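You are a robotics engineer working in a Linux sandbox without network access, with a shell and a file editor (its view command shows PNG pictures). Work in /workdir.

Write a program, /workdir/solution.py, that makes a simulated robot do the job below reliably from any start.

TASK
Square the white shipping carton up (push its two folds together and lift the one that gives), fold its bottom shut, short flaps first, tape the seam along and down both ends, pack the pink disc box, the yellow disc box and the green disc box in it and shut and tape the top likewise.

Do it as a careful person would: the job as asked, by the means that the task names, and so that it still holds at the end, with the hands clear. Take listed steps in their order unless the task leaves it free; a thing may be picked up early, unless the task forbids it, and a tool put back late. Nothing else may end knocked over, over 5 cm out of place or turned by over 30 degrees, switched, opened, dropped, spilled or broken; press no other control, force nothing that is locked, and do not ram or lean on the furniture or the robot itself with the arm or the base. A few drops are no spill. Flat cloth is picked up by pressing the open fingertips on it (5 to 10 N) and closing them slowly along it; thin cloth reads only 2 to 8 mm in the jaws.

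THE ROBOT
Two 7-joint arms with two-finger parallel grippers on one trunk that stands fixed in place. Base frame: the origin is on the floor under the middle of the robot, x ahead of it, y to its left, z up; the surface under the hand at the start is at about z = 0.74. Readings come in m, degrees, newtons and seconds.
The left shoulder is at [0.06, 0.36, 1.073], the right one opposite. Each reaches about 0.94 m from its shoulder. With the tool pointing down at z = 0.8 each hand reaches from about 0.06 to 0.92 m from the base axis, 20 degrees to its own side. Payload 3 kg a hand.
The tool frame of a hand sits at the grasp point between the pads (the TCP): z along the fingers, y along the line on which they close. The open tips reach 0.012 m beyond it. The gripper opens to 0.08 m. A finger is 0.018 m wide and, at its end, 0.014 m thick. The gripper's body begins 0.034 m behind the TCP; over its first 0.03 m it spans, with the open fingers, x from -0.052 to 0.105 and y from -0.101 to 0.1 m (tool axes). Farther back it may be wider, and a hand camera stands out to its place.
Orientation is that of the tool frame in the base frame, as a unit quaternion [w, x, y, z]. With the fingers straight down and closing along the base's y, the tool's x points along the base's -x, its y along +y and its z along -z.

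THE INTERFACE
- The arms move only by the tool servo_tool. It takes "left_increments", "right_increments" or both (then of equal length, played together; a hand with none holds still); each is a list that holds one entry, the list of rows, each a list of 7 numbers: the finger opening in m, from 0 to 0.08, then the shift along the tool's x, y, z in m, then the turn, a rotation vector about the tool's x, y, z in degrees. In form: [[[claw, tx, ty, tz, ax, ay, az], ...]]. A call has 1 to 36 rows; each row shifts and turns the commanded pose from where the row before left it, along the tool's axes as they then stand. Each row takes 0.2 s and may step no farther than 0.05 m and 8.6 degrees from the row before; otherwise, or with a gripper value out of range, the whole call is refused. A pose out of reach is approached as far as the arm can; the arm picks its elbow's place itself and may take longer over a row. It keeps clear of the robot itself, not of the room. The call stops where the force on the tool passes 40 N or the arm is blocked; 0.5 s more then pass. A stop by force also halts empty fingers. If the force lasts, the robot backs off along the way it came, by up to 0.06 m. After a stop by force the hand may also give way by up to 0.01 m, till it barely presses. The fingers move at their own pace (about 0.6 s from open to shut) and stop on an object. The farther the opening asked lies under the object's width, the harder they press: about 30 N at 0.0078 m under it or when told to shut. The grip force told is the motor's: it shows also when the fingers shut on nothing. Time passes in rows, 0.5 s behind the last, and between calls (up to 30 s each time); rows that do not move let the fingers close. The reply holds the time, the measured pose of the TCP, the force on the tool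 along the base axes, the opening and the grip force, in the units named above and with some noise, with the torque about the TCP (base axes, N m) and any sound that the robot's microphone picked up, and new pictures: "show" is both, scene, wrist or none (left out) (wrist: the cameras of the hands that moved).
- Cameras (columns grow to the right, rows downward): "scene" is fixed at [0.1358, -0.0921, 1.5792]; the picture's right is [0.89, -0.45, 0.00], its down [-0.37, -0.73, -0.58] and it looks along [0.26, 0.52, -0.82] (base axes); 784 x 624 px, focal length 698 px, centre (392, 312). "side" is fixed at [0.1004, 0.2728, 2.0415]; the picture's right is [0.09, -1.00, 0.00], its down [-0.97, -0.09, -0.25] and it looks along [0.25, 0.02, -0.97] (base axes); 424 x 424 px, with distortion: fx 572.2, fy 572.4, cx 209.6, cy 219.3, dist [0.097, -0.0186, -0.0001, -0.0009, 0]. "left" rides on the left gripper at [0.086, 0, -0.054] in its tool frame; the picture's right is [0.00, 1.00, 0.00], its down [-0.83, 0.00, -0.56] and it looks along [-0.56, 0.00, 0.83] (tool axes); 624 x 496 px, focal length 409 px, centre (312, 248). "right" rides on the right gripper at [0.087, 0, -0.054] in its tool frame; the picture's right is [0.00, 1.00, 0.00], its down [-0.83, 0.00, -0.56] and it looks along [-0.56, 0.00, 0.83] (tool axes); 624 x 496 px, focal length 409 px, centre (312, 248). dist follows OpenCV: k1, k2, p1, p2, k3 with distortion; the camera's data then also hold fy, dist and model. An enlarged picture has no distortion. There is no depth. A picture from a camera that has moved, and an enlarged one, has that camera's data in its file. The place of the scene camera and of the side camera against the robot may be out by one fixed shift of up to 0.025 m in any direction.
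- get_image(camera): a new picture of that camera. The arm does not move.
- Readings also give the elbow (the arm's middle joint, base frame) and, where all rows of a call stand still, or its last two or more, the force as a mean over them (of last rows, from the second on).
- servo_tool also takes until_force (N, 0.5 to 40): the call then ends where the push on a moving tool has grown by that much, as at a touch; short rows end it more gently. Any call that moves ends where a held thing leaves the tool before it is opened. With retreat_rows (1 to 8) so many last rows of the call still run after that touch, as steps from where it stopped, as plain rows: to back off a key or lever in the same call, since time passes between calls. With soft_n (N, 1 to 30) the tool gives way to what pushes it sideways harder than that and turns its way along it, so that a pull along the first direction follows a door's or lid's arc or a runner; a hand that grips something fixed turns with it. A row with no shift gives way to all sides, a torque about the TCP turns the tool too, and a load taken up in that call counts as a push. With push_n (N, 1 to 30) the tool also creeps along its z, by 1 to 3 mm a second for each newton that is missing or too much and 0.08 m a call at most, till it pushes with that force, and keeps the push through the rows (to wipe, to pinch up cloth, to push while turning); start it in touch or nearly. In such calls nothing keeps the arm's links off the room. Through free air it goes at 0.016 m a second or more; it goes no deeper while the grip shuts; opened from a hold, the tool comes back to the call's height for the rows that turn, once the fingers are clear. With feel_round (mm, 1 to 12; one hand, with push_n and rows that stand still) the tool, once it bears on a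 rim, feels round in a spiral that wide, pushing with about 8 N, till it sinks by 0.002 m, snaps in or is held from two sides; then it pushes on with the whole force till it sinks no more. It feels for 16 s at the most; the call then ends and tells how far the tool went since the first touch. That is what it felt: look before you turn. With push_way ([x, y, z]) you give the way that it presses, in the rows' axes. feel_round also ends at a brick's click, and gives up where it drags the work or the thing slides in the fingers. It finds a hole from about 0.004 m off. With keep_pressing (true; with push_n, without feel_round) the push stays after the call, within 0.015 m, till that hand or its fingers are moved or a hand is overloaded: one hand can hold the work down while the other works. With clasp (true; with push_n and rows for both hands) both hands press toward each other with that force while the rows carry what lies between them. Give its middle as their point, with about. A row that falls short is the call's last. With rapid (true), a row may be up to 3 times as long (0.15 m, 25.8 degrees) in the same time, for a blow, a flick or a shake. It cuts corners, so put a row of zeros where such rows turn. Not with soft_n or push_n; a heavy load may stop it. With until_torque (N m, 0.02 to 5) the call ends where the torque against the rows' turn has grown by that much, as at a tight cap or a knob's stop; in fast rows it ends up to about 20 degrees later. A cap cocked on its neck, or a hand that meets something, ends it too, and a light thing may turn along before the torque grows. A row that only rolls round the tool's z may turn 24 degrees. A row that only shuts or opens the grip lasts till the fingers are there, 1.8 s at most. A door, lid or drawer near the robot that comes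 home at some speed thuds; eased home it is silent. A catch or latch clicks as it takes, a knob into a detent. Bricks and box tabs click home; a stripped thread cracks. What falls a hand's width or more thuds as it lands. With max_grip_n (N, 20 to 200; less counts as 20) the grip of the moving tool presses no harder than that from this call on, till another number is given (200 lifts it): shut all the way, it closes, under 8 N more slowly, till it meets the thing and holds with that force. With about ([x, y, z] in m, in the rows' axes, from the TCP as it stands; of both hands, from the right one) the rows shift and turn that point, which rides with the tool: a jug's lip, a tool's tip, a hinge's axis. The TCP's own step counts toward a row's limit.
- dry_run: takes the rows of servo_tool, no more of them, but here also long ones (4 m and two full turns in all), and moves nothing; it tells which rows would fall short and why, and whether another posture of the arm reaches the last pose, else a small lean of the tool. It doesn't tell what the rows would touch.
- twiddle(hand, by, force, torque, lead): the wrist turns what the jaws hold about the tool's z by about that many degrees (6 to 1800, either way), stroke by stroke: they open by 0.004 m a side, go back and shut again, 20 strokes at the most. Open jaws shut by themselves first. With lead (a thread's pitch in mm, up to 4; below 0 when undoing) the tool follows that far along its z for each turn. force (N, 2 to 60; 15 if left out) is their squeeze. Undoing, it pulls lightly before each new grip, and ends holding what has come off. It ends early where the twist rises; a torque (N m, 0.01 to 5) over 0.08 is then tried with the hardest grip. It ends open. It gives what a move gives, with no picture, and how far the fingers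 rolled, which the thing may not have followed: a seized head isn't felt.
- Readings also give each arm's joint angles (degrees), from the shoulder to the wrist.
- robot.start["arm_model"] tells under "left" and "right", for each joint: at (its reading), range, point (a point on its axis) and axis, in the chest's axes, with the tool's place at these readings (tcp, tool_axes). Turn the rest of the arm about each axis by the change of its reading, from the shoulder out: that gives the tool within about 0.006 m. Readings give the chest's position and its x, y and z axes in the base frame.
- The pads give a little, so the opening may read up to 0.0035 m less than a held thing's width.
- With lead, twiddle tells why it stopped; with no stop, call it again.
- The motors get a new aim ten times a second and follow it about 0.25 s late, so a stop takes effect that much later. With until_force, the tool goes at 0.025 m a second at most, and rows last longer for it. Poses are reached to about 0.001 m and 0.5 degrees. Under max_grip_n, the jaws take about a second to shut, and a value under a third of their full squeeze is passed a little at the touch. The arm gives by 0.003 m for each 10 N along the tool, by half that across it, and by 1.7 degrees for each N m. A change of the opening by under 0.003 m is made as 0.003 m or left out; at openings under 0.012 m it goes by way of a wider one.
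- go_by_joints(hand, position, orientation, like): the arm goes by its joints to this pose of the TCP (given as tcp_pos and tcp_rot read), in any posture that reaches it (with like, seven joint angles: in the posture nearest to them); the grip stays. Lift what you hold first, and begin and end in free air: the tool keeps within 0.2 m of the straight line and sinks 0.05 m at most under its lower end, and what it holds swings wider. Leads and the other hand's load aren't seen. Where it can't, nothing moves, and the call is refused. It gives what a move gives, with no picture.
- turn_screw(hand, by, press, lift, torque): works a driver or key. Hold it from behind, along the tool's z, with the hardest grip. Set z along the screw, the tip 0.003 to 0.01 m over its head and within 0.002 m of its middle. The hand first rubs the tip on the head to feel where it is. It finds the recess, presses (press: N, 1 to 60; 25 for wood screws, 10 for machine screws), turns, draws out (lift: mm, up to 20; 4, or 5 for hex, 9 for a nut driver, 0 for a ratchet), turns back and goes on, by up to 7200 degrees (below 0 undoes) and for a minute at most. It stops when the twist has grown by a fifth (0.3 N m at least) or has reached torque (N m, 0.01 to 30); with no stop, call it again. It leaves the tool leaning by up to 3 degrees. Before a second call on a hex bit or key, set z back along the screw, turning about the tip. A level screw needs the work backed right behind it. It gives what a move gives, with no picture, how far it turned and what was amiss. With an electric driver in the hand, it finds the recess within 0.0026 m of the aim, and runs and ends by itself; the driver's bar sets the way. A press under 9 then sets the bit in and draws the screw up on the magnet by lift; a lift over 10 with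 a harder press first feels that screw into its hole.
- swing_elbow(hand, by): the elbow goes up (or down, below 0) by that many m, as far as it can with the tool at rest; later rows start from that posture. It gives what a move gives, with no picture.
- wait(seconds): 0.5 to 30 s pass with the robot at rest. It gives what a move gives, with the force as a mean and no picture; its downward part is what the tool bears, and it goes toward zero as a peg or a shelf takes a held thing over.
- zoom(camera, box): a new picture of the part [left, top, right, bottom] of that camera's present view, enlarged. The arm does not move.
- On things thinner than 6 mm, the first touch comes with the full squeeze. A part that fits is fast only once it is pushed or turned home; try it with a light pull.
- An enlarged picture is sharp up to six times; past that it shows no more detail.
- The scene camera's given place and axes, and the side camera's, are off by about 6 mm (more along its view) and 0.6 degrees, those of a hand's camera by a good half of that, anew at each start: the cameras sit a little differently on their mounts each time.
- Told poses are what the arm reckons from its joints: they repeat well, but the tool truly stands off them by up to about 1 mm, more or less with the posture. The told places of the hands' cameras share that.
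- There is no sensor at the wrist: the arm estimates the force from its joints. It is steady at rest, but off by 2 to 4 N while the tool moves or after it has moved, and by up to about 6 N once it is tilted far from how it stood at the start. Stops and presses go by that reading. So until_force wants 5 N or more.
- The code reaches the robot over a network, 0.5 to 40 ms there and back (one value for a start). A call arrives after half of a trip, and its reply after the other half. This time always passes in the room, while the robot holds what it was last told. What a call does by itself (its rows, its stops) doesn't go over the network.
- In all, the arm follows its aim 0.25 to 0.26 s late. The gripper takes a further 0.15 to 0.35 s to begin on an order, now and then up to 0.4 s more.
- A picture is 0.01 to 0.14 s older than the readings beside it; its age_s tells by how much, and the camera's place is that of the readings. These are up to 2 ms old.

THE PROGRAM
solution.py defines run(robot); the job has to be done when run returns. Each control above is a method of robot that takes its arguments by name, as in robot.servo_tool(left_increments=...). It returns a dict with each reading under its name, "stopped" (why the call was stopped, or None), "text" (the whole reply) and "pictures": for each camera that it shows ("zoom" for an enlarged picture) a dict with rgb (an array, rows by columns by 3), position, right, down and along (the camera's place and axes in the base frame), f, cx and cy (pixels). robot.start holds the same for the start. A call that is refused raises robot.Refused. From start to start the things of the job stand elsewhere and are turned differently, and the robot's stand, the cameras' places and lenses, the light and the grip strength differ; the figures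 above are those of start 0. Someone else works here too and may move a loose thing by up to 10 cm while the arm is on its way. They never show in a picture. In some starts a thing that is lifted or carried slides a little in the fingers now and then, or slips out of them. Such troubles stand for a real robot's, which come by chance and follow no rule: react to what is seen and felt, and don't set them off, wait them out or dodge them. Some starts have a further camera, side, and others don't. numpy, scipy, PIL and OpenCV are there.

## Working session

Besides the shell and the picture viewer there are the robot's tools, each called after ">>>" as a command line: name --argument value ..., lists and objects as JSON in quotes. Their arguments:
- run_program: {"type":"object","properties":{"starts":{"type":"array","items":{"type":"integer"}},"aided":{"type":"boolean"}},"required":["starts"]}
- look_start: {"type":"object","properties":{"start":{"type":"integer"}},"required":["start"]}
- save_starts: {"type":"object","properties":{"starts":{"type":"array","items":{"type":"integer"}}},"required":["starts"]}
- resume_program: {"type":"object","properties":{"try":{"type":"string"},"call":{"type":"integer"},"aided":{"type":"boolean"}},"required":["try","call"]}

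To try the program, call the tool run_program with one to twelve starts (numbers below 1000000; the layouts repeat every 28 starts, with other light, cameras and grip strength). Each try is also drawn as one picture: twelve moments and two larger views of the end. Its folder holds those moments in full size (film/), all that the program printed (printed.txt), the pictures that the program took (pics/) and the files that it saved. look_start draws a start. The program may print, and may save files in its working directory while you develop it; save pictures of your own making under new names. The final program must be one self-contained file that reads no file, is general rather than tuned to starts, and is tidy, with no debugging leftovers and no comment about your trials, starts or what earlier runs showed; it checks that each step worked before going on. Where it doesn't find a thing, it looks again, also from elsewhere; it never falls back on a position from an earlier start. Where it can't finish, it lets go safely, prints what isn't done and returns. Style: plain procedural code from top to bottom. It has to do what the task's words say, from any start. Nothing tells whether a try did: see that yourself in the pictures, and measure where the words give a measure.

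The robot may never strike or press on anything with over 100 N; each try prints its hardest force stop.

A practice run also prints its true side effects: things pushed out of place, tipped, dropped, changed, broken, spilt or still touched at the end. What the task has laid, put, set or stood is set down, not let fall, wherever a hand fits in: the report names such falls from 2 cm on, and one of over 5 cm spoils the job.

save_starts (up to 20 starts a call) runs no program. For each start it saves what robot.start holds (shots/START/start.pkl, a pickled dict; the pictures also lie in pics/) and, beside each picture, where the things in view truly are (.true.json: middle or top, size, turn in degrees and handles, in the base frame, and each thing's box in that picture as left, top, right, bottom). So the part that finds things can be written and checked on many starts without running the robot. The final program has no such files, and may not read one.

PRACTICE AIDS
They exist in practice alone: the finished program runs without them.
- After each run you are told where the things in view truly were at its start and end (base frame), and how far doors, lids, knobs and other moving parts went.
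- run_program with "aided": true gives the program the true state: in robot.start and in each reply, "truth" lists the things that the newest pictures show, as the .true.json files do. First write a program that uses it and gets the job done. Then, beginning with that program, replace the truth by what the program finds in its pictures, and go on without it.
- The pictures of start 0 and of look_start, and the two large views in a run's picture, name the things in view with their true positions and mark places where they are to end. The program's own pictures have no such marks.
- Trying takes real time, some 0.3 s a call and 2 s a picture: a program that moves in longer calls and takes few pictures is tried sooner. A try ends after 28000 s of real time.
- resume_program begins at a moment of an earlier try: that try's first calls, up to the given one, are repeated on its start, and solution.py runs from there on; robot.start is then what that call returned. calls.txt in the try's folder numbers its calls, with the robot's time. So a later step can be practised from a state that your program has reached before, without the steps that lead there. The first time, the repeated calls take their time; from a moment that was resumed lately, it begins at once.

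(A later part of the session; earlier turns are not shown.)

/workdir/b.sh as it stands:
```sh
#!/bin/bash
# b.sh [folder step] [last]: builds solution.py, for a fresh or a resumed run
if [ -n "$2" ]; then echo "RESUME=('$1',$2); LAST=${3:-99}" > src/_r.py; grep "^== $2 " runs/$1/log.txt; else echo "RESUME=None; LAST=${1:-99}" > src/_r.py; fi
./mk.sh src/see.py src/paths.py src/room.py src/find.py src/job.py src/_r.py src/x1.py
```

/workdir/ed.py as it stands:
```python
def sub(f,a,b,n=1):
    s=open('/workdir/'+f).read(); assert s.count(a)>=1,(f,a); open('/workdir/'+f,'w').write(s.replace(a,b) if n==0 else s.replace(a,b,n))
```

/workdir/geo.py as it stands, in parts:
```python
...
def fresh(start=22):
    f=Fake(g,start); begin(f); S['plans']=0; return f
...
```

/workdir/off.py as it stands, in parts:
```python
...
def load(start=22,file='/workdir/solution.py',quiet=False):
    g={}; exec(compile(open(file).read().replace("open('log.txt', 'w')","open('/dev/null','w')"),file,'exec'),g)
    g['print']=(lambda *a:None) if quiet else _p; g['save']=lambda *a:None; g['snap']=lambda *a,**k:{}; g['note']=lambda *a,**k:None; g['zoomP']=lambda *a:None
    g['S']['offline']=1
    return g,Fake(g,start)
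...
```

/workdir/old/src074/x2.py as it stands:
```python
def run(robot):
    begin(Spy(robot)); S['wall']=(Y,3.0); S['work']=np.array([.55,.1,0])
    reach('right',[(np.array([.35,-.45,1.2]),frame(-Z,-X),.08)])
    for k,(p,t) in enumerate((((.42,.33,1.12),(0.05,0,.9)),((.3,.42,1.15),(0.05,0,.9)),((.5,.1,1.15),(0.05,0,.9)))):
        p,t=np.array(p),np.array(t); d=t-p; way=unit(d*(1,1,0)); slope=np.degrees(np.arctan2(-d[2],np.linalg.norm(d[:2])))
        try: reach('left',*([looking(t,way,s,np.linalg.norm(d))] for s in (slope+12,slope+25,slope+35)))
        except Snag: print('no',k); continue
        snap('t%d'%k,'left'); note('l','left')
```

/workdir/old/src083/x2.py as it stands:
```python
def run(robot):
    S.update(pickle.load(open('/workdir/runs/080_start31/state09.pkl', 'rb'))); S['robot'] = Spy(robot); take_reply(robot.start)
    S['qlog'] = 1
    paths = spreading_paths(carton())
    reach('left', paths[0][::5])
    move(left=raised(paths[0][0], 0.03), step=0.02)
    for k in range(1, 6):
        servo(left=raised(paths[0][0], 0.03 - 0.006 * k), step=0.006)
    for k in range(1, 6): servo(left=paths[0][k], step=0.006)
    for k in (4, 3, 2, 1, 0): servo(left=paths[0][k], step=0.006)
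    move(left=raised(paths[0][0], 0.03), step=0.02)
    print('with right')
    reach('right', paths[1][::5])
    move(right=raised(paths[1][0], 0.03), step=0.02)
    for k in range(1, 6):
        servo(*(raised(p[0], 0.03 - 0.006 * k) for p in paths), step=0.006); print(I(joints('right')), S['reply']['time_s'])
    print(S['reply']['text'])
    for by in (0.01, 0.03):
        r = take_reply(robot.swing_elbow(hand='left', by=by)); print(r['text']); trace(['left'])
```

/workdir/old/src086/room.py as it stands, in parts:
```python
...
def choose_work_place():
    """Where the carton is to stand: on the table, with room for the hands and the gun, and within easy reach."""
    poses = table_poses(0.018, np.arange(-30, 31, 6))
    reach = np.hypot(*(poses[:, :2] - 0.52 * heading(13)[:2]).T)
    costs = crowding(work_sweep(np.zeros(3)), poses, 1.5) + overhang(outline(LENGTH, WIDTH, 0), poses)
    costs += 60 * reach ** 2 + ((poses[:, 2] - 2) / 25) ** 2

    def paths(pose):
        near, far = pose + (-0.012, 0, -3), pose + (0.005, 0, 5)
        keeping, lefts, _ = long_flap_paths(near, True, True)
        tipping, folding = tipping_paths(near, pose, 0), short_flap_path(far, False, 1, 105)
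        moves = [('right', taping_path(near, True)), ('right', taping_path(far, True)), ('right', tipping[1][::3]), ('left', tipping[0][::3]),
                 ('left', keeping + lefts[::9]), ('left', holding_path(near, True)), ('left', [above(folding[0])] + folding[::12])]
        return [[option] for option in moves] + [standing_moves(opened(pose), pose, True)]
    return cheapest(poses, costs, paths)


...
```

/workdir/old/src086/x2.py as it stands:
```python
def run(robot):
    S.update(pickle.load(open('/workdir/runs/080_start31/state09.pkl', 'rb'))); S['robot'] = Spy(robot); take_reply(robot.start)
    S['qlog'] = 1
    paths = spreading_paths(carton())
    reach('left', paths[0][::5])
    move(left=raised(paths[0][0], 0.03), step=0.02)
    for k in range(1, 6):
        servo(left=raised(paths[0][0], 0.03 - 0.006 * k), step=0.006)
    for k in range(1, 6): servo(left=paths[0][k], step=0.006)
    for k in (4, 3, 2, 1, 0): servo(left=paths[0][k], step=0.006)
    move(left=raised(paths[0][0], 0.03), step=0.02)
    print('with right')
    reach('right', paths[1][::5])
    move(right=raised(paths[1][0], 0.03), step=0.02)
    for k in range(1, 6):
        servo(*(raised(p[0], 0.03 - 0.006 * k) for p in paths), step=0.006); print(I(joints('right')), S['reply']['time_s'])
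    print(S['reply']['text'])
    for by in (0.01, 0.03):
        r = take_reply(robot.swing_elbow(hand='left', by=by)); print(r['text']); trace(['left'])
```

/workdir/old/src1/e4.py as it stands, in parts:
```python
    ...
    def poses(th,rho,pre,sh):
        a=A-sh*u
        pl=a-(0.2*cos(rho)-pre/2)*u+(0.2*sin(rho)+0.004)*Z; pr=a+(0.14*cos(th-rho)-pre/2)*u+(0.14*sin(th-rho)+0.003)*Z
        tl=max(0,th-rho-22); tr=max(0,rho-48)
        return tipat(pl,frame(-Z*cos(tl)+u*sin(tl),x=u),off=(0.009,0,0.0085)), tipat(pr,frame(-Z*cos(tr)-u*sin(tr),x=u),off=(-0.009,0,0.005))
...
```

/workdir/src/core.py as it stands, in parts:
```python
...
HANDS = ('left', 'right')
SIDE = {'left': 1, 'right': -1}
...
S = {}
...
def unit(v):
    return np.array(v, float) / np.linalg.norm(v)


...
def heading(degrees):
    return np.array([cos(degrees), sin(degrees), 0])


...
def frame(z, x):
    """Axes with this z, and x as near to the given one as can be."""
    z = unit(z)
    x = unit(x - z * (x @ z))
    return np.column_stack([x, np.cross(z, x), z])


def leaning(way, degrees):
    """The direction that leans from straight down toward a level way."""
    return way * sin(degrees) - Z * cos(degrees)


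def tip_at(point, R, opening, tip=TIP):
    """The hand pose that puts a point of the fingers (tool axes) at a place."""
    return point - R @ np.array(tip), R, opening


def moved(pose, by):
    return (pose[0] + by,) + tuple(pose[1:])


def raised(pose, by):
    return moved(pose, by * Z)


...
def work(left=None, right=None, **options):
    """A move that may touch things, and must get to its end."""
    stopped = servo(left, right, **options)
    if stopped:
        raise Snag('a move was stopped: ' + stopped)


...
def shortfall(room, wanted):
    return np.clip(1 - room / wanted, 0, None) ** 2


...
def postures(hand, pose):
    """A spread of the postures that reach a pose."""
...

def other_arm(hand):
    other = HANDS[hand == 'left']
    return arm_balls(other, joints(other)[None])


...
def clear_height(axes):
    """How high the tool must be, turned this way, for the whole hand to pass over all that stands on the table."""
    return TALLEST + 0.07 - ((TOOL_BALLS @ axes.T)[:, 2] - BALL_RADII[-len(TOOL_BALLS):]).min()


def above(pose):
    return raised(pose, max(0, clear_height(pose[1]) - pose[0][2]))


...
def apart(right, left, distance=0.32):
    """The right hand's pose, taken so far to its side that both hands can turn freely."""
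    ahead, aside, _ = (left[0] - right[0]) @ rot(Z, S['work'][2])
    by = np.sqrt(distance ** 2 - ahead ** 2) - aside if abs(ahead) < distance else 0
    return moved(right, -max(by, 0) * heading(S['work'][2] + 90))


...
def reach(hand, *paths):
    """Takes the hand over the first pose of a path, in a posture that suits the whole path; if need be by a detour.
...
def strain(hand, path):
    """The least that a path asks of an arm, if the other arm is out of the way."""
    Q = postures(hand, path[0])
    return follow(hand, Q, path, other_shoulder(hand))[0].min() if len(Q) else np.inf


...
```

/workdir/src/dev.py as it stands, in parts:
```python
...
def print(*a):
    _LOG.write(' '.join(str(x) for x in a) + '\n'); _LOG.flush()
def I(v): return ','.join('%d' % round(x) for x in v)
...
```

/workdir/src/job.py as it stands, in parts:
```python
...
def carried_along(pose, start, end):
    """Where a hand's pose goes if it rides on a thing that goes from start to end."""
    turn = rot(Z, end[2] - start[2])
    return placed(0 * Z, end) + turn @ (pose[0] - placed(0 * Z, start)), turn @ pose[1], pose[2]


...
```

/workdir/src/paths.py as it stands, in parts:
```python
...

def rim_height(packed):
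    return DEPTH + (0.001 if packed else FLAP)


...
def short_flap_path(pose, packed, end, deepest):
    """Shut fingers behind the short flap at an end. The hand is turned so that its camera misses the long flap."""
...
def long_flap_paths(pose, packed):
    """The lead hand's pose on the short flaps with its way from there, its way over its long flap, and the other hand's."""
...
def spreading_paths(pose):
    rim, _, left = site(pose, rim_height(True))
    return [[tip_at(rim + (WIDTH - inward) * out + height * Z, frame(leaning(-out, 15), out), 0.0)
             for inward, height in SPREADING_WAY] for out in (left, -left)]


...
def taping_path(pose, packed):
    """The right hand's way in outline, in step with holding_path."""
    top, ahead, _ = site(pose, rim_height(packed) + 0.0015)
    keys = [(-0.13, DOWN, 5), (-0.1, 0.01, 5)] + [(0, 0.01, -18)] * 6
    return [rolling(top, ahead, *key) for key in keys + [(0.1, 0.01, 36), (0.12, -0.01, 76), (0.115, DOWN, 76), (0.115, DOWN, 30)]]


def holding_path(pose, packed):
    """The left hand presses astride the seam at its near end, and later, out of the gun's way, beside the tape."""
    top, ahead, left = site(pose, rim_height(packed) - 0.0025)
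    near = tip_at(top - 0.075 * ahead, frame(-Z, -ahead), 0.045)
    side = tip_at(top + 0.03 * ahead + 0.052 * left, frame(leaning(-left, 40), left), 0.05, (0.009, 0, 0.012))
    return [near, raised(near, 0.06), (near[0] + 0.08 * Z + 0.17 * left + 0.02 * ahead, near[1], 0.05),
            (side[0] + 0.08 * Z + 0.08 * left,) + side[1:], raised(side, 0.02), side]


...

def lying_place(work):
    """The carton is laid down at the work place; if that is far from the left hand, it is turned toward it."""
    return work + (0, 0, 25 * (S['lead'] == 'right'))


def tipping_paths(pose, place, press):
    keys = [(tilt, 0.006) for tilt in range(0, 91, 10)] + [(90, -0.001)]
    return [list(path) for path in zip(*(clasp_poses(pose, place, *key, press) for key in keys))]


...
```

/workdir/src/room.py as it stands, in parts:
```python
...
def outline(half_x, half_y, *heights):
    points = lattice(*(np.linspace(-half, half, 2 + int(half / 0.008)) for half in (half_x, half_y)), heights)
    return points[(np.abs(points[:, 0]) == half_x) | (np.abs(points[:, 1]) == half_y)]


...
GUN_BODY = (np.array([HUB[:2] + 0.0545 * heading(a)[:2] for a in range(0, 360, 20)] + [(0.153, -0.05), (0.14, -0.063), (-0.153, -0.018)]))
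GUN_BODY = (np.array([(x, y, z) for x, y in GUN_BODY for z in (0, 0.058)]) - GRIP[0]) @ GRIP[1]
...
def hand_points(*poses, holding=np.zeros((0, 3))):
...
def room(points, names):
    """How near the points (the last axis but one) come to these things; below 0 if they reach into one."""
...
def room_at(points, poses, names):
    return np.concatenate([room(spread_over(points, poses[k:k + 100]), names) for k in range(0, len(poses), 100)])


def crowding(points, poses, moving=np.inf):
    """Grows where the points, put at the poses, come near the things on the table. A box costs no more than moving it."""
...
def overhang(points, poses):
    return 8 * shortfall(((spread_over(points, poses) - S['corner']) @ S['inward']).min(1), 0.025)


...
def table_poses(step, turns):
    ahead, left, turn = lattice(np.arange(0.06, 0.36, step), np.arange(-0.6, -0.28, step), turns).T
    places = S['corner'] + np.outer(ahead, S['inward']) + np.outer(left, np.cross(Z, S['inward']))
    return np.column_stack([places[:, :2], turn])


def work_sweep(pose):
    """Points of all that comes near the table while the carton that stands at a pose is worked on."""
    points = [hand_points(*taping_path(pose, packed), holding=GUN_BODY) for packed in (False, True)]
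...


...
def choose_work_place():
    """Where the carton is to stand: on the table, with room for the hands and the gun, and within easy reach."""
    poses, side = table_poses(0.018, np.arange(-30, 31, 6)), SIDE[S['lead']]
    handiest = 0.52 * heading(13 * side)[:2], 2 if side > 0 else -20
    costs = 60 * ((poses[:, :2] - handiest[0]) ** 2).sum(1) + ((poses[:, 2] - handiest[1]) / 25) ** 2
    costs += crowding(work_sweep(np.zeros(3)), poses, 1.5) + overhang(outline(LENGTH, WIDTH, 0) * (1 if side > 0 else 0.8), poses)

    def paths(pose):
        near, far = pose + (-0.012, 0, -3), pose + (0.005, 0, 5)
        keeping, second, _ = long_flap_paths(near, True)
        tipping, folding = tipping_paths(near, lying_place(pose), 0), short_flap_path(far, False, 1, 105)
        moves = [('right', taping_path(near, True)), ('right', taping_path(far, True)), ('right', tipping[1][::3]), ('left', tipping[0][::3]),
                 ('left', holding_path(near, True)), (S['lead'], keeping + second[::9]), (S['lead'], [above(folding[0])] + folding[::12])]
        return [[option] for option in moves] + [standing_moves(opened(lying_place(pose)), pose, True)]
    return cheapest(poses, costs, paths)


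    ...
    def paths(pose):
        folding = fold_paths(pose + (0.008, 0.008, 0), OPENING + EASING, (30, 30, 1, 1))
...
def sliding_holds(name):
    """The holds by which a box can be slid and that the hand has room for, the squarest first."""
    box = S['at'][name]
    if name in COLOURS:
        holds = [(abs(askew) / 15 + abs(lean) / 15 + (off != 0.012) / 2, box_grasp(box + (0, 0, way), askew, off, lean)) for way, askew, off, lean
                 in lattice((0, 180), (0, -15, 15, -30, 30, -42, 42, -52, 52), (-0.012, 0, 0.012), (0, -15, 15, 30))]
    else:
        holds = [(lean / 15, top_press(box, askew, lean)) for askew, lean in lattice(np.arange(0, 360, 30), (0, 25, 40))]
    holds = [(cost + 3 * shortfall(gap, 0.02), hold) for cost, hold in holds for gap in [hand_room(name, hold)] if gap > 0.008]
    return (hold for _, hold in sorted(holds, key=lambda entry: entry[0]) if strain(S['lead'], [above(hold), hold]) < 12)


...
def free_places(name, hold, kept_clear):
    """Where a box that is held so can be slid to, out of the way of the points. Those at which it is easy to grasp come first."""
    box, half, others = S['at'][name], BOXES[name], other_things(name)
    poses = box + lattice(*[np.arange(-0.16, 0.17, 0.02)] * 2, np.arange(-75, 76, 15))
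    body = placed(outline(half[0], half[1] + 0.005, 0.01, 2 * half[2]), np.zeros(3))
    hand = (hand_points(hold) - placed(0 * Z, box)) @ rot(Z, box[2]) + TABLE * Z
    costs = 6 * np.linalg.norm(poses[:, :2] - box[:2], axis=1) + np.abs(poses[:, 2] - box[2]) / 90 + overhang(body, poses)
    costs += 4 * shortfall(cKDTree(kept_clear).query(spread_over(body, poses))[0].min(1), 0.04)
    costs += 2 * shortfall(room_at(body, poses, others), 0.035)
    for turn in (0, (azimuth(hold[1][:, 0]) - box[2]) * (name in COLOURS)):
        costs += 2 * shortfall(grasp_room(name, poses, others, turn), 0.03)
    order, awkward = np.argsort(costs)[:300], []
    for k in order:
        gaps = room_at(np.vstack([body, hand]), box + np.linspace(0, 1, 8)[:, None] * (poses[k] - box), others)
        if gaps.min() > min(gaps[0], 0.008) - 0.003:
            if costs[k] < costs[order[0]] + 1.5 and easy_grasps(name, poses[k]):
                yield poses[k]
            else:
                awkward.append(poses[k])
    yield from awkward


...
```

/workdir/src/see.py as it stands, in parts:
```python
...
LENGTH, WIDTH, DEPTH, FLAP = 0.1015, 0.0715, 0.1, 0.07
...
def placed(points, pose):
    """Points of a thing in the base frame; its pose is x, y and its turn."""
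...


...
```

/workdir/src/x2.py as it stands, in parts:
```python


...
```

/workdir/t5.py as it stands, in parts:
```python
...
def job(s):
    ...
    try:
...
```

```bash
cd /workdir && python3 - <<'EOF'
from ed import sub
sub('src/paths.py','''def lying_place(work):
    """The carton is laid down at the work place; if that is far from the left hand, it is turned toward it."""
    return work + (0, 0, 25 * (S['lead'] == 'right'))
''','''def lying_place(work):
    return work + (0, 0, if_far(25))
''')
sub('src/paths.py','''def rim_height(packed):''','''def if_far(degrees):
    """A turn that is made only where the left arm would else not reach the work."""
    return degrees * (S['lead'] == 'right')


def rim_height(packed):''')
sub('src/paths.py',"near = tip_at(top - 0.075 * ahead, frame(-Z, -ahead), 0.045)","near = tip_at(top - 0.075 * ahead + if_far(20) * 0.00015 * Z, frame(leaning(ahead, if_far(20)), -ahead), 0.045)")
sub('src/room.py',"""    poses, side = table_poses(0.018, np.arange(-30, 31, 6)), SIDE[S['lead']]
    handiest = 0.52 * heading(13 * side)[:2], 2 if side > 0 else -20
    costs = 60 * ((poses[:, :2] - handiest[0]) ** 2).sum(1) + ((poses[:, 2] - handiest[1]) / 25) ** 2
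    costs += crowding(work_sweep(np.zeros(3)), poses, 1.5) + overhang(outline(LENGTH, WIDTH, 0) * (1 if side > 0 else 0.8), poses)
""","""    poses = table_poses(0.018, np.arange(-30, 31, 6))
    costs = 60 * ((poses[:, :2] - 0.52 * heading(13 - if_far(13))[:2]) ** 2).sum(1) + ((poses[:, 2] - 2 + if_far(20)) / 25) ** 2
    costs += crowding(work_sweep(np.zeros(3)), poses, 1.5) + overhang(outline(0.08, 0.06, 0), poses)
    costs += np.minimum(overhang(outline(LENGTH, WIDTH, 0), poses), 3)
""")
sub('src/room.py',"""                 ('left', holding_path(near, True)), (S""","""                 ('left', holding_path(near, True)), ('left', [above(holding[0])] + holding), (S""")
sub('src/room.py',"""        keeping, second, _ = long_flap_paths(near, True)
""","""        (keeping, second, _), holding = long_flap_paths(near, True), holding_path(far, False)
""")
EOF
timeout 570 python3 sim.py -v 8 25 | cut -c1-220 | grep -v "reach .* 0\.[0-9] " | grep -v "truth\|flaps" | head -70
```

```text
 8 FAIL 10
[1]   work 628,-254,-18 13.4+2.3 n=164 gaps 33,63,154,77,2 0.3,0.1,0.1,0.1,0.3,0.1,0.0,0.3,0.9
[1]   flat 671,-283,0 2.1+2.6 n=40 gaps -16,65,94,98,32 0.9,1.7,0.0
[1]   shift pink 757,-81,158 797,-41,158 askew 0
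[1]   route 626,-347,-42 624,-340,-42 624,-340,-21 671,-283,0
[1]   reach right 1.0 J 7,2,-5,112,0,66,-47 -> 1,40,6,110,-7,30,-82
[2]   reach left 2.3 J 56,53,-46,44,35,93,116 -> 57,55,-31,67,59,56,99
[3]   reach right 2.6 J 63,-50,-49,158,-105,50,-104 -> 140,-48,-122,78,-20,104,-143
[3]   stand right 33
[4]   reach right 1.3 s 128,-60,-95,67,-52,110,-80 -> 139,-74,-102,77,-49,102,-63
[6]   
[9]   reach right 1.9 J 53,-62,-57,160,-85,37,-130 -> 140,-62,-118,73,-25,110,-139
[9]   stand right 45
[10]SNAG the arms have no postures for the next move
[10]PLAN left now 45,17,-8,77,5,83,-36 to 641,-198,1095 n=0  servo way 30.1
[10]PLAN left now 45,17,-8,77,5,83,-36 to 641,-198,1095 n=0  servo way 30.1
[10]PLAN left now 45,17,-8,77,5,83,-36 to 641,-198,1095 n=0  servo way 30.1
1:rmiss=12 1:rlim4=-12
25 FAIL 10
[1]   work 614,-317,-12 7.1+3.3 n=40 gaps 96,53,149,26,20 0.2,0.0,0.2,0.1,1.1,0.7,0.0,0.0,0.9
[1]   flat 636,-337,15 1.3+2.2 n=33 gaps 116,43,151,51,61 1.0,1.2,0.0
[1]   route 720,-366,-30 653,-351,-30 653,-351,-8 636,-337,15
[2]   reach left 1.7 J 17,48,51,57,-35,89,-201 -> 9,63,53,76,-42,38,-197
[3]   reach right 2.3 J 49,-60,-57,160,-91,38,-142 -> 139,-55,-120,69,-25,120,-150
[3]   stand right 43
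[3]   reach right 1.1 J 66,-59,-50,123,-41,97,-18 -> 66,-59,-50,123,-41,97,-18
[6]   
[8]   reach right 1.1 J -45,-30,23,126,15,81,-70 -> -45,-30,23,126,15,81,-70
[9]   reach right 2.5 J 45,-68,-64,160,-75,34,-157 -> 138,-61,-119,71,-30,115,-149
[9]   stand right 45
[10]SNAG the arms have no postures for the next move
[10]PLAN left now 42,22,5,70,0,85,-21 to 625,-258,1095 n=0  servo way 61.3
[10]PLAN left now 42,22,5,70,0,85,-21 to 625,-258,1095 n=0  servo way 61.3
[10]PLAN left now 42,22,5,70,0,85,-21 to 625,-258,1095 n=0  servo way 61.3
```

```bash
cd /workdir && grep -n "above(" src/*.py sim.py | grep -v "x2.py" | cut -c1-210
```

```text
src/core.py:348:def above(pose):
src/core.py:353:    low = {h: above(S[h]) for h in hands if above(S[h])[0][2] > S[h][0][2] + 0.005}
src/core.py:391:            waiting = apart(moved(above(right[0]), ahead * heading(S['work'][2])), left[0], distance)
src/core.py:392:            left, right = [above(left[0])] * 2 + left, [waiting, above(right[0])] + right
src/core.py:420:            over = [moved(above(path[0]), detour), above(path[0])]
src/core.py:456:    park(HANDS[hand == 'left'], clear_of=[above(path[0])] + path)
src/core.py:467:    loads = [strain(hand, [above(path[0])] + path) + 0.1 * k for k, (hand, path) in enumerate(options)]
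src/job.py:38:        servo(**{hand: above(S[hand])}, step=0.01)
src/job.py:46:        servo(**{hand: above(S[hand])}, step=0.015)
src/job.py:374:        reach('right', [grasp, above(grasp), carried_along(above(grasp), gun, S['gun place'])])
src/job.py:435:        return grasps[reach(hand, *([grasp, above(grasp), above(put), put] for grasp in grasps), *([grasp] for grasp in grasps)) % len(grasps)]
src/job.py:452:    work(**{hand: above(S[hand])}, step=0.015)
src/room.py:127:    return [(hand, [above(path[0])] + path[:-1:3] + path[-1:]) for hand, path in standing_paths(lying, place, shut)]
src/room.py:142:                 ('left', holding_path(near, True)), ('left', [above(holding[0])] + holding), (S['lead'], keeping + second[::9]), (S['lead'], [above(folding[0])] + folding[::12])]
src/room.py:165:        return [standing_moves(lying_pose(pose), work, False)] + [[(hand, [above(path[0])] + path)] for hand, path in zip(HANDS, folding)]
src/room.py:198:            if hand_room(name, grasp) > 0.012 and strain(S['lead'], [above(grasp), grasp]) < 12]
src/room.py:210:    return (hold for _, hold in sorted(holds, key=lambda entry: entry[0]) if strain(S['lead'], [above(hold), hold]) < 12)
```

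```bash
cd /workdir && python3 - <<'EOF'
from ed import sub
sub('src/core.py','''def above(pose):
    return raised(pose, max(0, clear_height(pose[1]) - pose[0][2]))
''','''def above(hand, pose):
    """The pose at that height; drawn toward the shoulder if the arm does not stretch so far up there."""
    pose = raised(pose, max(0, clear_height(pose[1]) - pose[0][2]))
    back = (S['chest'] + S['arms'][hand]['point'][0] - pose[0]) * (1, 1, 0)
    for by in np.arange(0, 0.09, 0.02) if np.linalg.norm(back) > 0.68 else ():
        if len(postures(hand, moved(pose, (by - 0.012) * unit(back)))):
            return moved(pose, by * unit(back))
    return pose
''')
sub('src/core.py',"low = {h: above(S[h]) for h in hands if above(S[h])[0][2] > S[h][0][2] + 0.005}","low = {h: above(h, S[h]) for h in hands if clear_height(S[h][1]) > S[h][0][2] + 0.005}")
sub('src/core.py',"""            waiting = apart(moved(above(right[0]), ahead * heading(S['work'][2])), left[0], distance)
            left, right = [above(left[0])] * 2 + left, [waiting, above(right[0])] + right
""","""            left, right = [above('left', left[0])] * 2 + left, [above('right', right[0])] + right
            right.insert(0, apart(moved(right[0], ahead * heading(S['work'][2])), left[0], distance))
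""")
sub('src/core.py',"""            over = [moved(above(path[0]), detour), above(path[0])]
""","""            top = above(hand, path[0])
            over = [moved(top, detour), top]
""")
sub('src/core.py',"clear_of=[above(path[0])] + path","clear_of=[above(hand, path[0])] + path")
sub('src/core.py',"strain(hand, [above(path[0])] + path) + 0.1","strain(hand, path) + 0.1")
sub('src/core.py','''if the other arm is out of the way."""
    Q = postures''','''if the other arm is out of the way."""
    path = [above(hand, path[0])] + path
    Q = postures''')
sub('src/job.py',"above(S[hand])","above(hand, S[hand])",0)
sub('src/job.py',"reach('right', [grasp, above(grasp), carried_along(above(grasp), gun, S['gun place'])])","lifted = above('right', grasp)\n        reach('right', [grasp, lifted, carried_along(lifted, gun, S['gun place'])])")
sub('src/job.py',"""        return grasps[reach(hand, *([grasp, above(grasp), above(put), put] for grasp in grasps), *([grasp] for grasp in grasps)) % len(grasps)]""",
"""        whole_ways = [[grasp, above(hand, grasp), above(hand, put), put] for grasp in grasps]
        return grasps[reach(hand, *whole_ways, *([grasp] for grasp in grasps)) % len(grasps)]""")
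sub('src/room.py',"[above(path[0])] + path[:-1:3]","path[:-1:3]")
sub('src/room.py',"[above(holding[0])] + holding","holding")
sub('src/room.py',"[above(folding[0])] + folding[::12]","folding[::12]")
sub('src/room.py',"[[(hand, [above(path[0])] + path)] for hand, path in zip(HANDS, folding)]","[[option] for option in zip(HANDS, folding)]")
sub('src/room.py',"[above(grasp), grasp]","[grasp]")
sub('src/room.py',"[above(hold), hold]","[hold]")
EOF
timeout 570 python3 sim.py -v 8 25 | cut -c1-220 | grep -v "reach .* [01]\.[0-9] " | grep -v "truth\|flaps" | head -70
```

```text
 8 FAIL 13
[1]   work 641,-241,-18 12.9+2.1 n=132 gaps 24,50,136,86,3 0.3,0.1,0.1,0.1,0.4,0.1,0.0,0.1,1.0
[1]   flat 618,-273,-25 1.5+1.5 n=20 gaps -15,58,94,43,99 0.0,1.5,0.0
[1]   shift pink 757,-81,158 797,-41,158 askew 0
[1]   route 626,-347,-42 622,-335,-42 622,-335,-25 618,-273,-25
[3]   stand right 24
[6]   
[9]   reach right 2.3 J 57,-58,-58,158,-86,36,-127 -> 144,-63,-120,68,-25,112,-140
[9]   stand right 45
[11]   shift pink 797,-41,158 777,-61,203 askew 30
[12]   shift yellow 874,-200,93 854,-320,93 askew -15
[13]SNAG the right arm has no posture for the next move
[13]PLAN right now -60,-1,63,115,6,70,45 to 810,-195,1098 n=0  servo way 48.8
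[13]PLAN left now -4,-6,29,96,11,82,-49 to 541,87,1282 n=46  servo way 0.1
[13]  cost 0.0 jway 0,0,0,0,0,0,0 along 0,0,0
[13]  l 31,-5,-4,96,8,82,-47           lim q4 70 wall hb 110 low 138 gap b0-f2 328
[13]  l -1,-6,26,96,11,82,-49          lim q4 70 wall hb 110 low 138 gap b6-f2 324
[13]PLAN right now -60,-1,63,115,6,70,45 to 596,-315,1095 n=42  servo way 0.2
[13]  cost 0.0 jway 0,0,0,0,0,0,0 along 0,0,0
[13]  r 2,2,1,119,5,63,46              lim q4 54 wall hb 356 low 138 gap wr-hb 326
[13]  r -54,-1,57,115,5,70,46          lim q4 59 wall hb 356 low 138 gap wr-hb 318

25 FAIL 10
[1]   work 614,-317,-12 7.1+2.8 n=32 gaps 96,53,149,26,20 0.2,0.0,0.2,0.1,1.1,0.2,0.0,0.0,0.9
[1]   flat 645,-284,-10 1.5+1.8 n=31 gaps 38,-15,73,33,108 0.5,1.3,0.0
[1]   shift yellow 766,-110,147 766,-130,147 askew 0
[1]   route 720,-366,-30 682,-375,-30 682,-375,-20 645,-284,-10
[3]   stand right 33
[6]   
[9]   reach right 2.5 J 45,-68,-64,160,-75,34,-157 -> 138,-61,-119,71,-30,115,-149
[9]   stand right 45
[10]SNAG the arms have no postures for the next move
[10]PLAN left now 42,22,5,70,0,85,-21 to 584,-214,1095 n=33  servo way 0.0
[10]  cost 21.3 jway 0,0,0,0,0,0,0 along 0,0,21,0
[10]  l 41,73,12,28,1,71,-58           lim q4  3 wall s1 187 low 138 gap b13-s1 322
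[10]  l 37,39,13,59,3,74,-53           lim q4 34 wall s1 187 low 138 gap b13-s1 376
[10]PLAN left now 42,22,5,70,0,85,-21 to 584,-214,1095 n=33  servo way 0.0
[10]  cost 21.3 jway 0,0,0,0,0,0,0 along 0,0,21,0
[10]  l 41,73,12,28,1,71,-58           lim q4  3 wall s1 187 low 138 gap b13-s1 322
[10]  l 37,39,13,59,3,74,-53           lim q4 34 wall s1 187 low 138 gap b13-s1 376
[10]PLAN left now 42,22,5,70,0,85,-21 to 584,-214,1095 n=33  servo way 0.0
[10]  cost 21.3 jway 0,0,0,0,0,0,0 along 0,0,21,0
[10]  l 41,73,12,28,1,71,-58           lim q4  3 wall s1 187 low 138 gap b13-s1 322
[10]  l 37,39,13,59,3,74,-53           lim q4 34 wall s1 187 low 138 gap b13-s1 376
```

```bash
cd /workdir && python3 - <<'EOF'
from ed import sub
sub('src/core.py',"def other_arm(hand):","""def to_shoulder(hand, places):
    return (S['chest'] + S['arms'][hand]['point'][0] - places) * (1, 1, 0)


def other_arm(hand):""")
sub('src/core.py',"back = (S['chest'] + S['arms'][hand]['point'][0] - pose[0]) * (1, 1, 0)","back = to_shoulder(hand, pose[0])")
sub('src/room.py',"(0, -15, 15, 30))]","(0, -15, 15, 30, 45))]")
sub('src/room.py',"    costs += 2 * shortfall(room_at(body, poses, others), 0.035)\n","    costs += 2 * shortfall(room_at(body, poses, others), 0.035) + 3 * (np.linalg.norm(to_shoulder(S['lead'], poses), axis=1) > 0.775)\n")
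sub('src/paths.py',"frame(leaning(-out, 15), out), 0.0)","frame(leaning(-out, 15 + if_far(10)), out), 0.0)")
sub('src/room.py',"""('left', holding), (S['lead'], keeping + second[::9]), (S['lead'], folding[::12])]""","""('left', holding), ('left', spreading_paths(far)[0][:1]),
                 (S['lead'], keeping + second[::9]), (S['lead'], folding[::12])]""")
EOF
cat > t21.py <<'EOF'
from t5 import *
import geo; G=geo.g
for s in (8,25):
  fresh(s); S.update(pickle.load(open('v/layouts.pkl','rb'))[s]); S['lead']='right'; print(s,I(S['at']['leaflet']*(1e3,1e3,1)))
  for ahead,left in ((.105,-.34),(.105,-.38),(.105,-.42),(.12,-.34),(.12,-.38)):
    for yaw in (-24,-12):
        pose=np.r_[placed(np.array([ahead,left,0]),S['at']['wall'])[:2],yaw]
        el=dict(tape=np.vstack([hand_points(*taping_path(pose, packed), holding=GUN_BODY) for packed in (False, True)]),tip=hand_points(*sum(tipping_paths(pose, lying_place(pose), -0.025), [])),sh=hand_points(*short_flap_path(pose, True, 1, 100)[::4]),lg=hand_points(*sum(long_flap_paths(pose, True), [])))
        far=pose+(0.005,0,5); near=pose+(-.012,0,-3)
        print(I(pose*(1e3,1e3,1)),{k:int(1e3*room(v[v[:,2]<1.04],['leaflet'])) for k,v in el.items()},'over %.1f'%overhang(outline(.08,.06,0),pose[None])[0],'tipL',[round(min(99,float(strain('left',tipping_paths(near,pose+(0,0,t),0)[0][::3]))),1) for t in (10,15,20,25,30)],'hold %.1f spread %.1f'%(strain('left',holding_path(far,False)),strain('left',spreading_paths(far)[0][:1])))
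EOF
python3 t21.py
```

```text
8 811,-481,-49
653,-216,-24 {'tape': 74, 'tip': 17, 'sh': 142, 'lg': 178} over 3.3 tipL [87.2, 60.5, 45.9, 26.9, 0.7] hold 0.4 spread 0.1
653,-216,-12 {'tape': 48, 'tip': 9, 'sh': 145, 'lg': 148} over 5.0 tipL [24.8, 1.5, 0.5, 0.1, 0.0] hold 0.1 spread 0.0
625,-245,-24 {'tape': 71, 'tip': 15, 'sh': 140, 'lg': 176} over 3.3 tipL [67.8, 59.5, 42.6, 0.5, 0.1] hold 0.2 spread 0.0
625,-245,-12 {'tape': 45, 'tip': 7, 'sh': 143, 'lg': 146} over 5.0 tipL [7.0, 0.2, 0.1, 0.1, 0.0] hold 0.1 spread 0.0
597,-274,-24 {'tape': 69, 'tip': 12, 'sh': 137, 'lg': 173} over 3.3 tipL [59.7, 39.6, 7.7, 0.2, 0.1] hold 0.1 spread 0.0
597,-274,-12 {'tape': 42, 'tip': 4, 'sh': 140, 'lg': 146} over 5.0 tipL [0.7, 0.1, 0.1, 0.0, 0.0] hold 0.1 spread 0.0
663,-227,-24 {'tape': 60, 'tip': 4, 'sh': 129, 'lg': 165} over 0.0 tipL [91.1, 78.2, 52.7, 34.4, 1.2] hold 30.5 spread 0.2
663,-227,-12 {'tape': 34, 'tip': -3, 'sh': 132, 'lg': 135} over 0.3 tipL [40.0, 31.7, 0.6, 0.1, 0.1] hold 0.1 spread 0.1
635,-256,-24 {'tape': 58, 'tip': 2, 'sh': 126, 'lg': 162} over 0.0 tipL [86.2, 60.6, 46.4, 29.3, 0.2] hold 21.4 spread 0.1
635,-256,-12 {'tape': 32, 'tip': -6, 'sh': 129, 'lg': 133} over 0.3 tipL [50.5, 0.9, 0.1, 0.1, 0.1] hold 0.1 spread 0.0
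25 882,-446,-30
636,-228,-24 {'tape': 146, 'tip': 68, 'sh': 140, 'lg': 246} over 3.1 tipL [74.5, 70.8, 31.2, 21.7, 0.7] hold 0.2 spread 0.0
636,-228,-12 {'tape': 110, 'tip': 42, 'sh': 152, 'lg': 211} over 4.9 tipL [30.9, 21.2, 0.5, 0.2, 0.0] hold 0.1 spread 0.0
609,-257,-24 {'tape': 155, 'tip': 76, 'sh': 149, 'lg': 254} over 3.1 tipL [83.2, 41.8, 29.6, 0.2, 0.1] hold 0.1 spread 0.2
609,-257,-12 {'tape': 119, 'tip': 50, 'sh': 160, 'lg': 220} over 4.9 tipL [0.9, 0.1, 0.1, 0.0, 0.0] hold 0.1 spread 0.0
581,-286,-24 {'tape': 164, 'tip': 85, 'sh': 157, 'lg': 263} over 3.1 tipL [70.8, 32.0, 1.0, 0.1, 0.1] hold 0.1 spread 0.1
581,-286,-12 {'tape': 128, 'tip': 59, 'sh': 169, 'lg': 228} over 4.9 tipL [0.3, 0.1, 0.1, 0.0, 0.0] hold 0.1 spread 0.0
647,-238,-24 {'tape': 133, 'tip': 55, 'sh': 127, 'lg': 233} over 0.0 tipL [93.5, 70.4, 55.6, 38.6, 0.9] hold 21.5 spread 0.1
647,-238,-12 {'tape': 97, 'tip': 29, 'sh': 139, 'lg': 198} over 0.3 tipL [31.7, 25.5, 0.6, 0.2, 0.1] hold 0.1 spread 0.0
620,-267,-24 {'tape': 142, 'tip': 63, 'sh': 136, 'lg': 241} over 0.0 tipL [80.3, 64.4, 33.9, 1.1, 0.1] hold 0.5 spread 0.1
620,-267,-12 {'tape': 106, 'tip': 37, 'sh': 147, 'lg': 207} over 0.3 tipL [36.9, 0.4, 0.1, 0.1, 0.0] hold 0.1 spread 0.0
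```

```bash
cd /workdir && python3 - <<'EOF'
from ed import sub
sub('src/paths.py',"    return work + (0, 0, if_far(25))\n","    return np.r_[placed(if_far(0.025 * Y - 0.015 * X), work)[:2], work[2] + if_far(18)]\n")
sub('src/paths.py','''def if_far(degrees):
    """A turn that is made only where the left arm would else not reach the work."""
    return degrees *''','''def if_far(allowance):
    """An allowance that is made only where the work is far from the left arm."""
    return allowance *''')
sub('src/room.py',"np.minimum(overhang(outline(LENGTH, WIDTH, 0), poses), 3)","np.minimum(overhang(outline(LENGTH, WIDTH, 0), poses), 3 - if_far(2))")
EOF
timeout 570 python3 sim.py -v 8 25 | cut -c1-220 | grep -v "reach .* [01]\.[0-9] " | grep -v "truth\|flaps" | head -70
```

```text
 8 ok
[1]   work 628,-254,-12 7.3+1.7 n=17 gaps 37,66,147,50,27 0.2,0.0,0.0,0.1,0.1,0.1,0.0,0.0,0.0,1.0
[1]   flat 565,-327,-25 1.5+1.6 n=22 gaps 46,110,168,17,94 0.3,1.2,0.0
[1]   route 626,-347,-42 596,-337,-34 596,-337,-34 565,-327,-25
[3]   stand right 24
[6]   
[9]   reach right 2.4 J 56,-62,-54,162,-86,41,-124 -> 145,-62,-121,67,-27,114,-146
[9]   stand right 45
[11]   shift pink 757,-81,158 777,-81,188 askew 42
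[12]   shift yellow 874,-200,93 834,-360,93 askew -30
[13]   reach right 11.5 J -3,59,49,52,-73,48,-131 -> 20,75,31,46,-77,83,-62
[13]   shift green 912,-94,-53 772,-54,-113 askew 52
[16]   
13:rrank=11.5
25 ok
[1]   work 638,-265,-6 6.5+1.8 n=25 gaps 108,52,87,23,47 0.1,0.1,0.1,0.1,0.1,0.1,0.0,0.0,0.0,1.3
[1]   flat 655,-273,-10 1.5+2.1 n=40 gaps 25,-14,65,45,105 0.7,1.3,0.0
[1]   shift yellow 766,-110,147 726,-90,147 askew 0
[1]   route 720,-366,-30 713,-369,-30 713,-369,-20 655,-273,-10
[3]   stand right 43
[6]   
[9]   reach right 2.9 J 54,-62,-60,159,-83,35,-137 -> 152,-65,-124,56,-31,121,-153
[9]   stand right 45
[11]   shift pink 811,-24,73 751,-24,43 askew 0
[12]   shift yellow 726,-90,147 766,-50,147 askew -42
[12]   shift yellow 766,-50,147 766,-50,117 askew -15
[13]   reach right 13.4 s 6,38,15,59,-8,90,12 -> 9,51,13,38,-9,98,11
[13]   shift green 906,-153,-31 886,-173,-31 askew 0
[13]   shift green 886,-173,-31 766,-53,14 askew 0
[16]   
3:rlim4=-72 9:rlim1=-5 13:rrank=13.4
```

```bash
cd /workdir && ./b.sh && (nohup python3 sim.py > v/sim_b.txt 2>&1 &) ; sleep 5; echo
```

```text
(no output)
```

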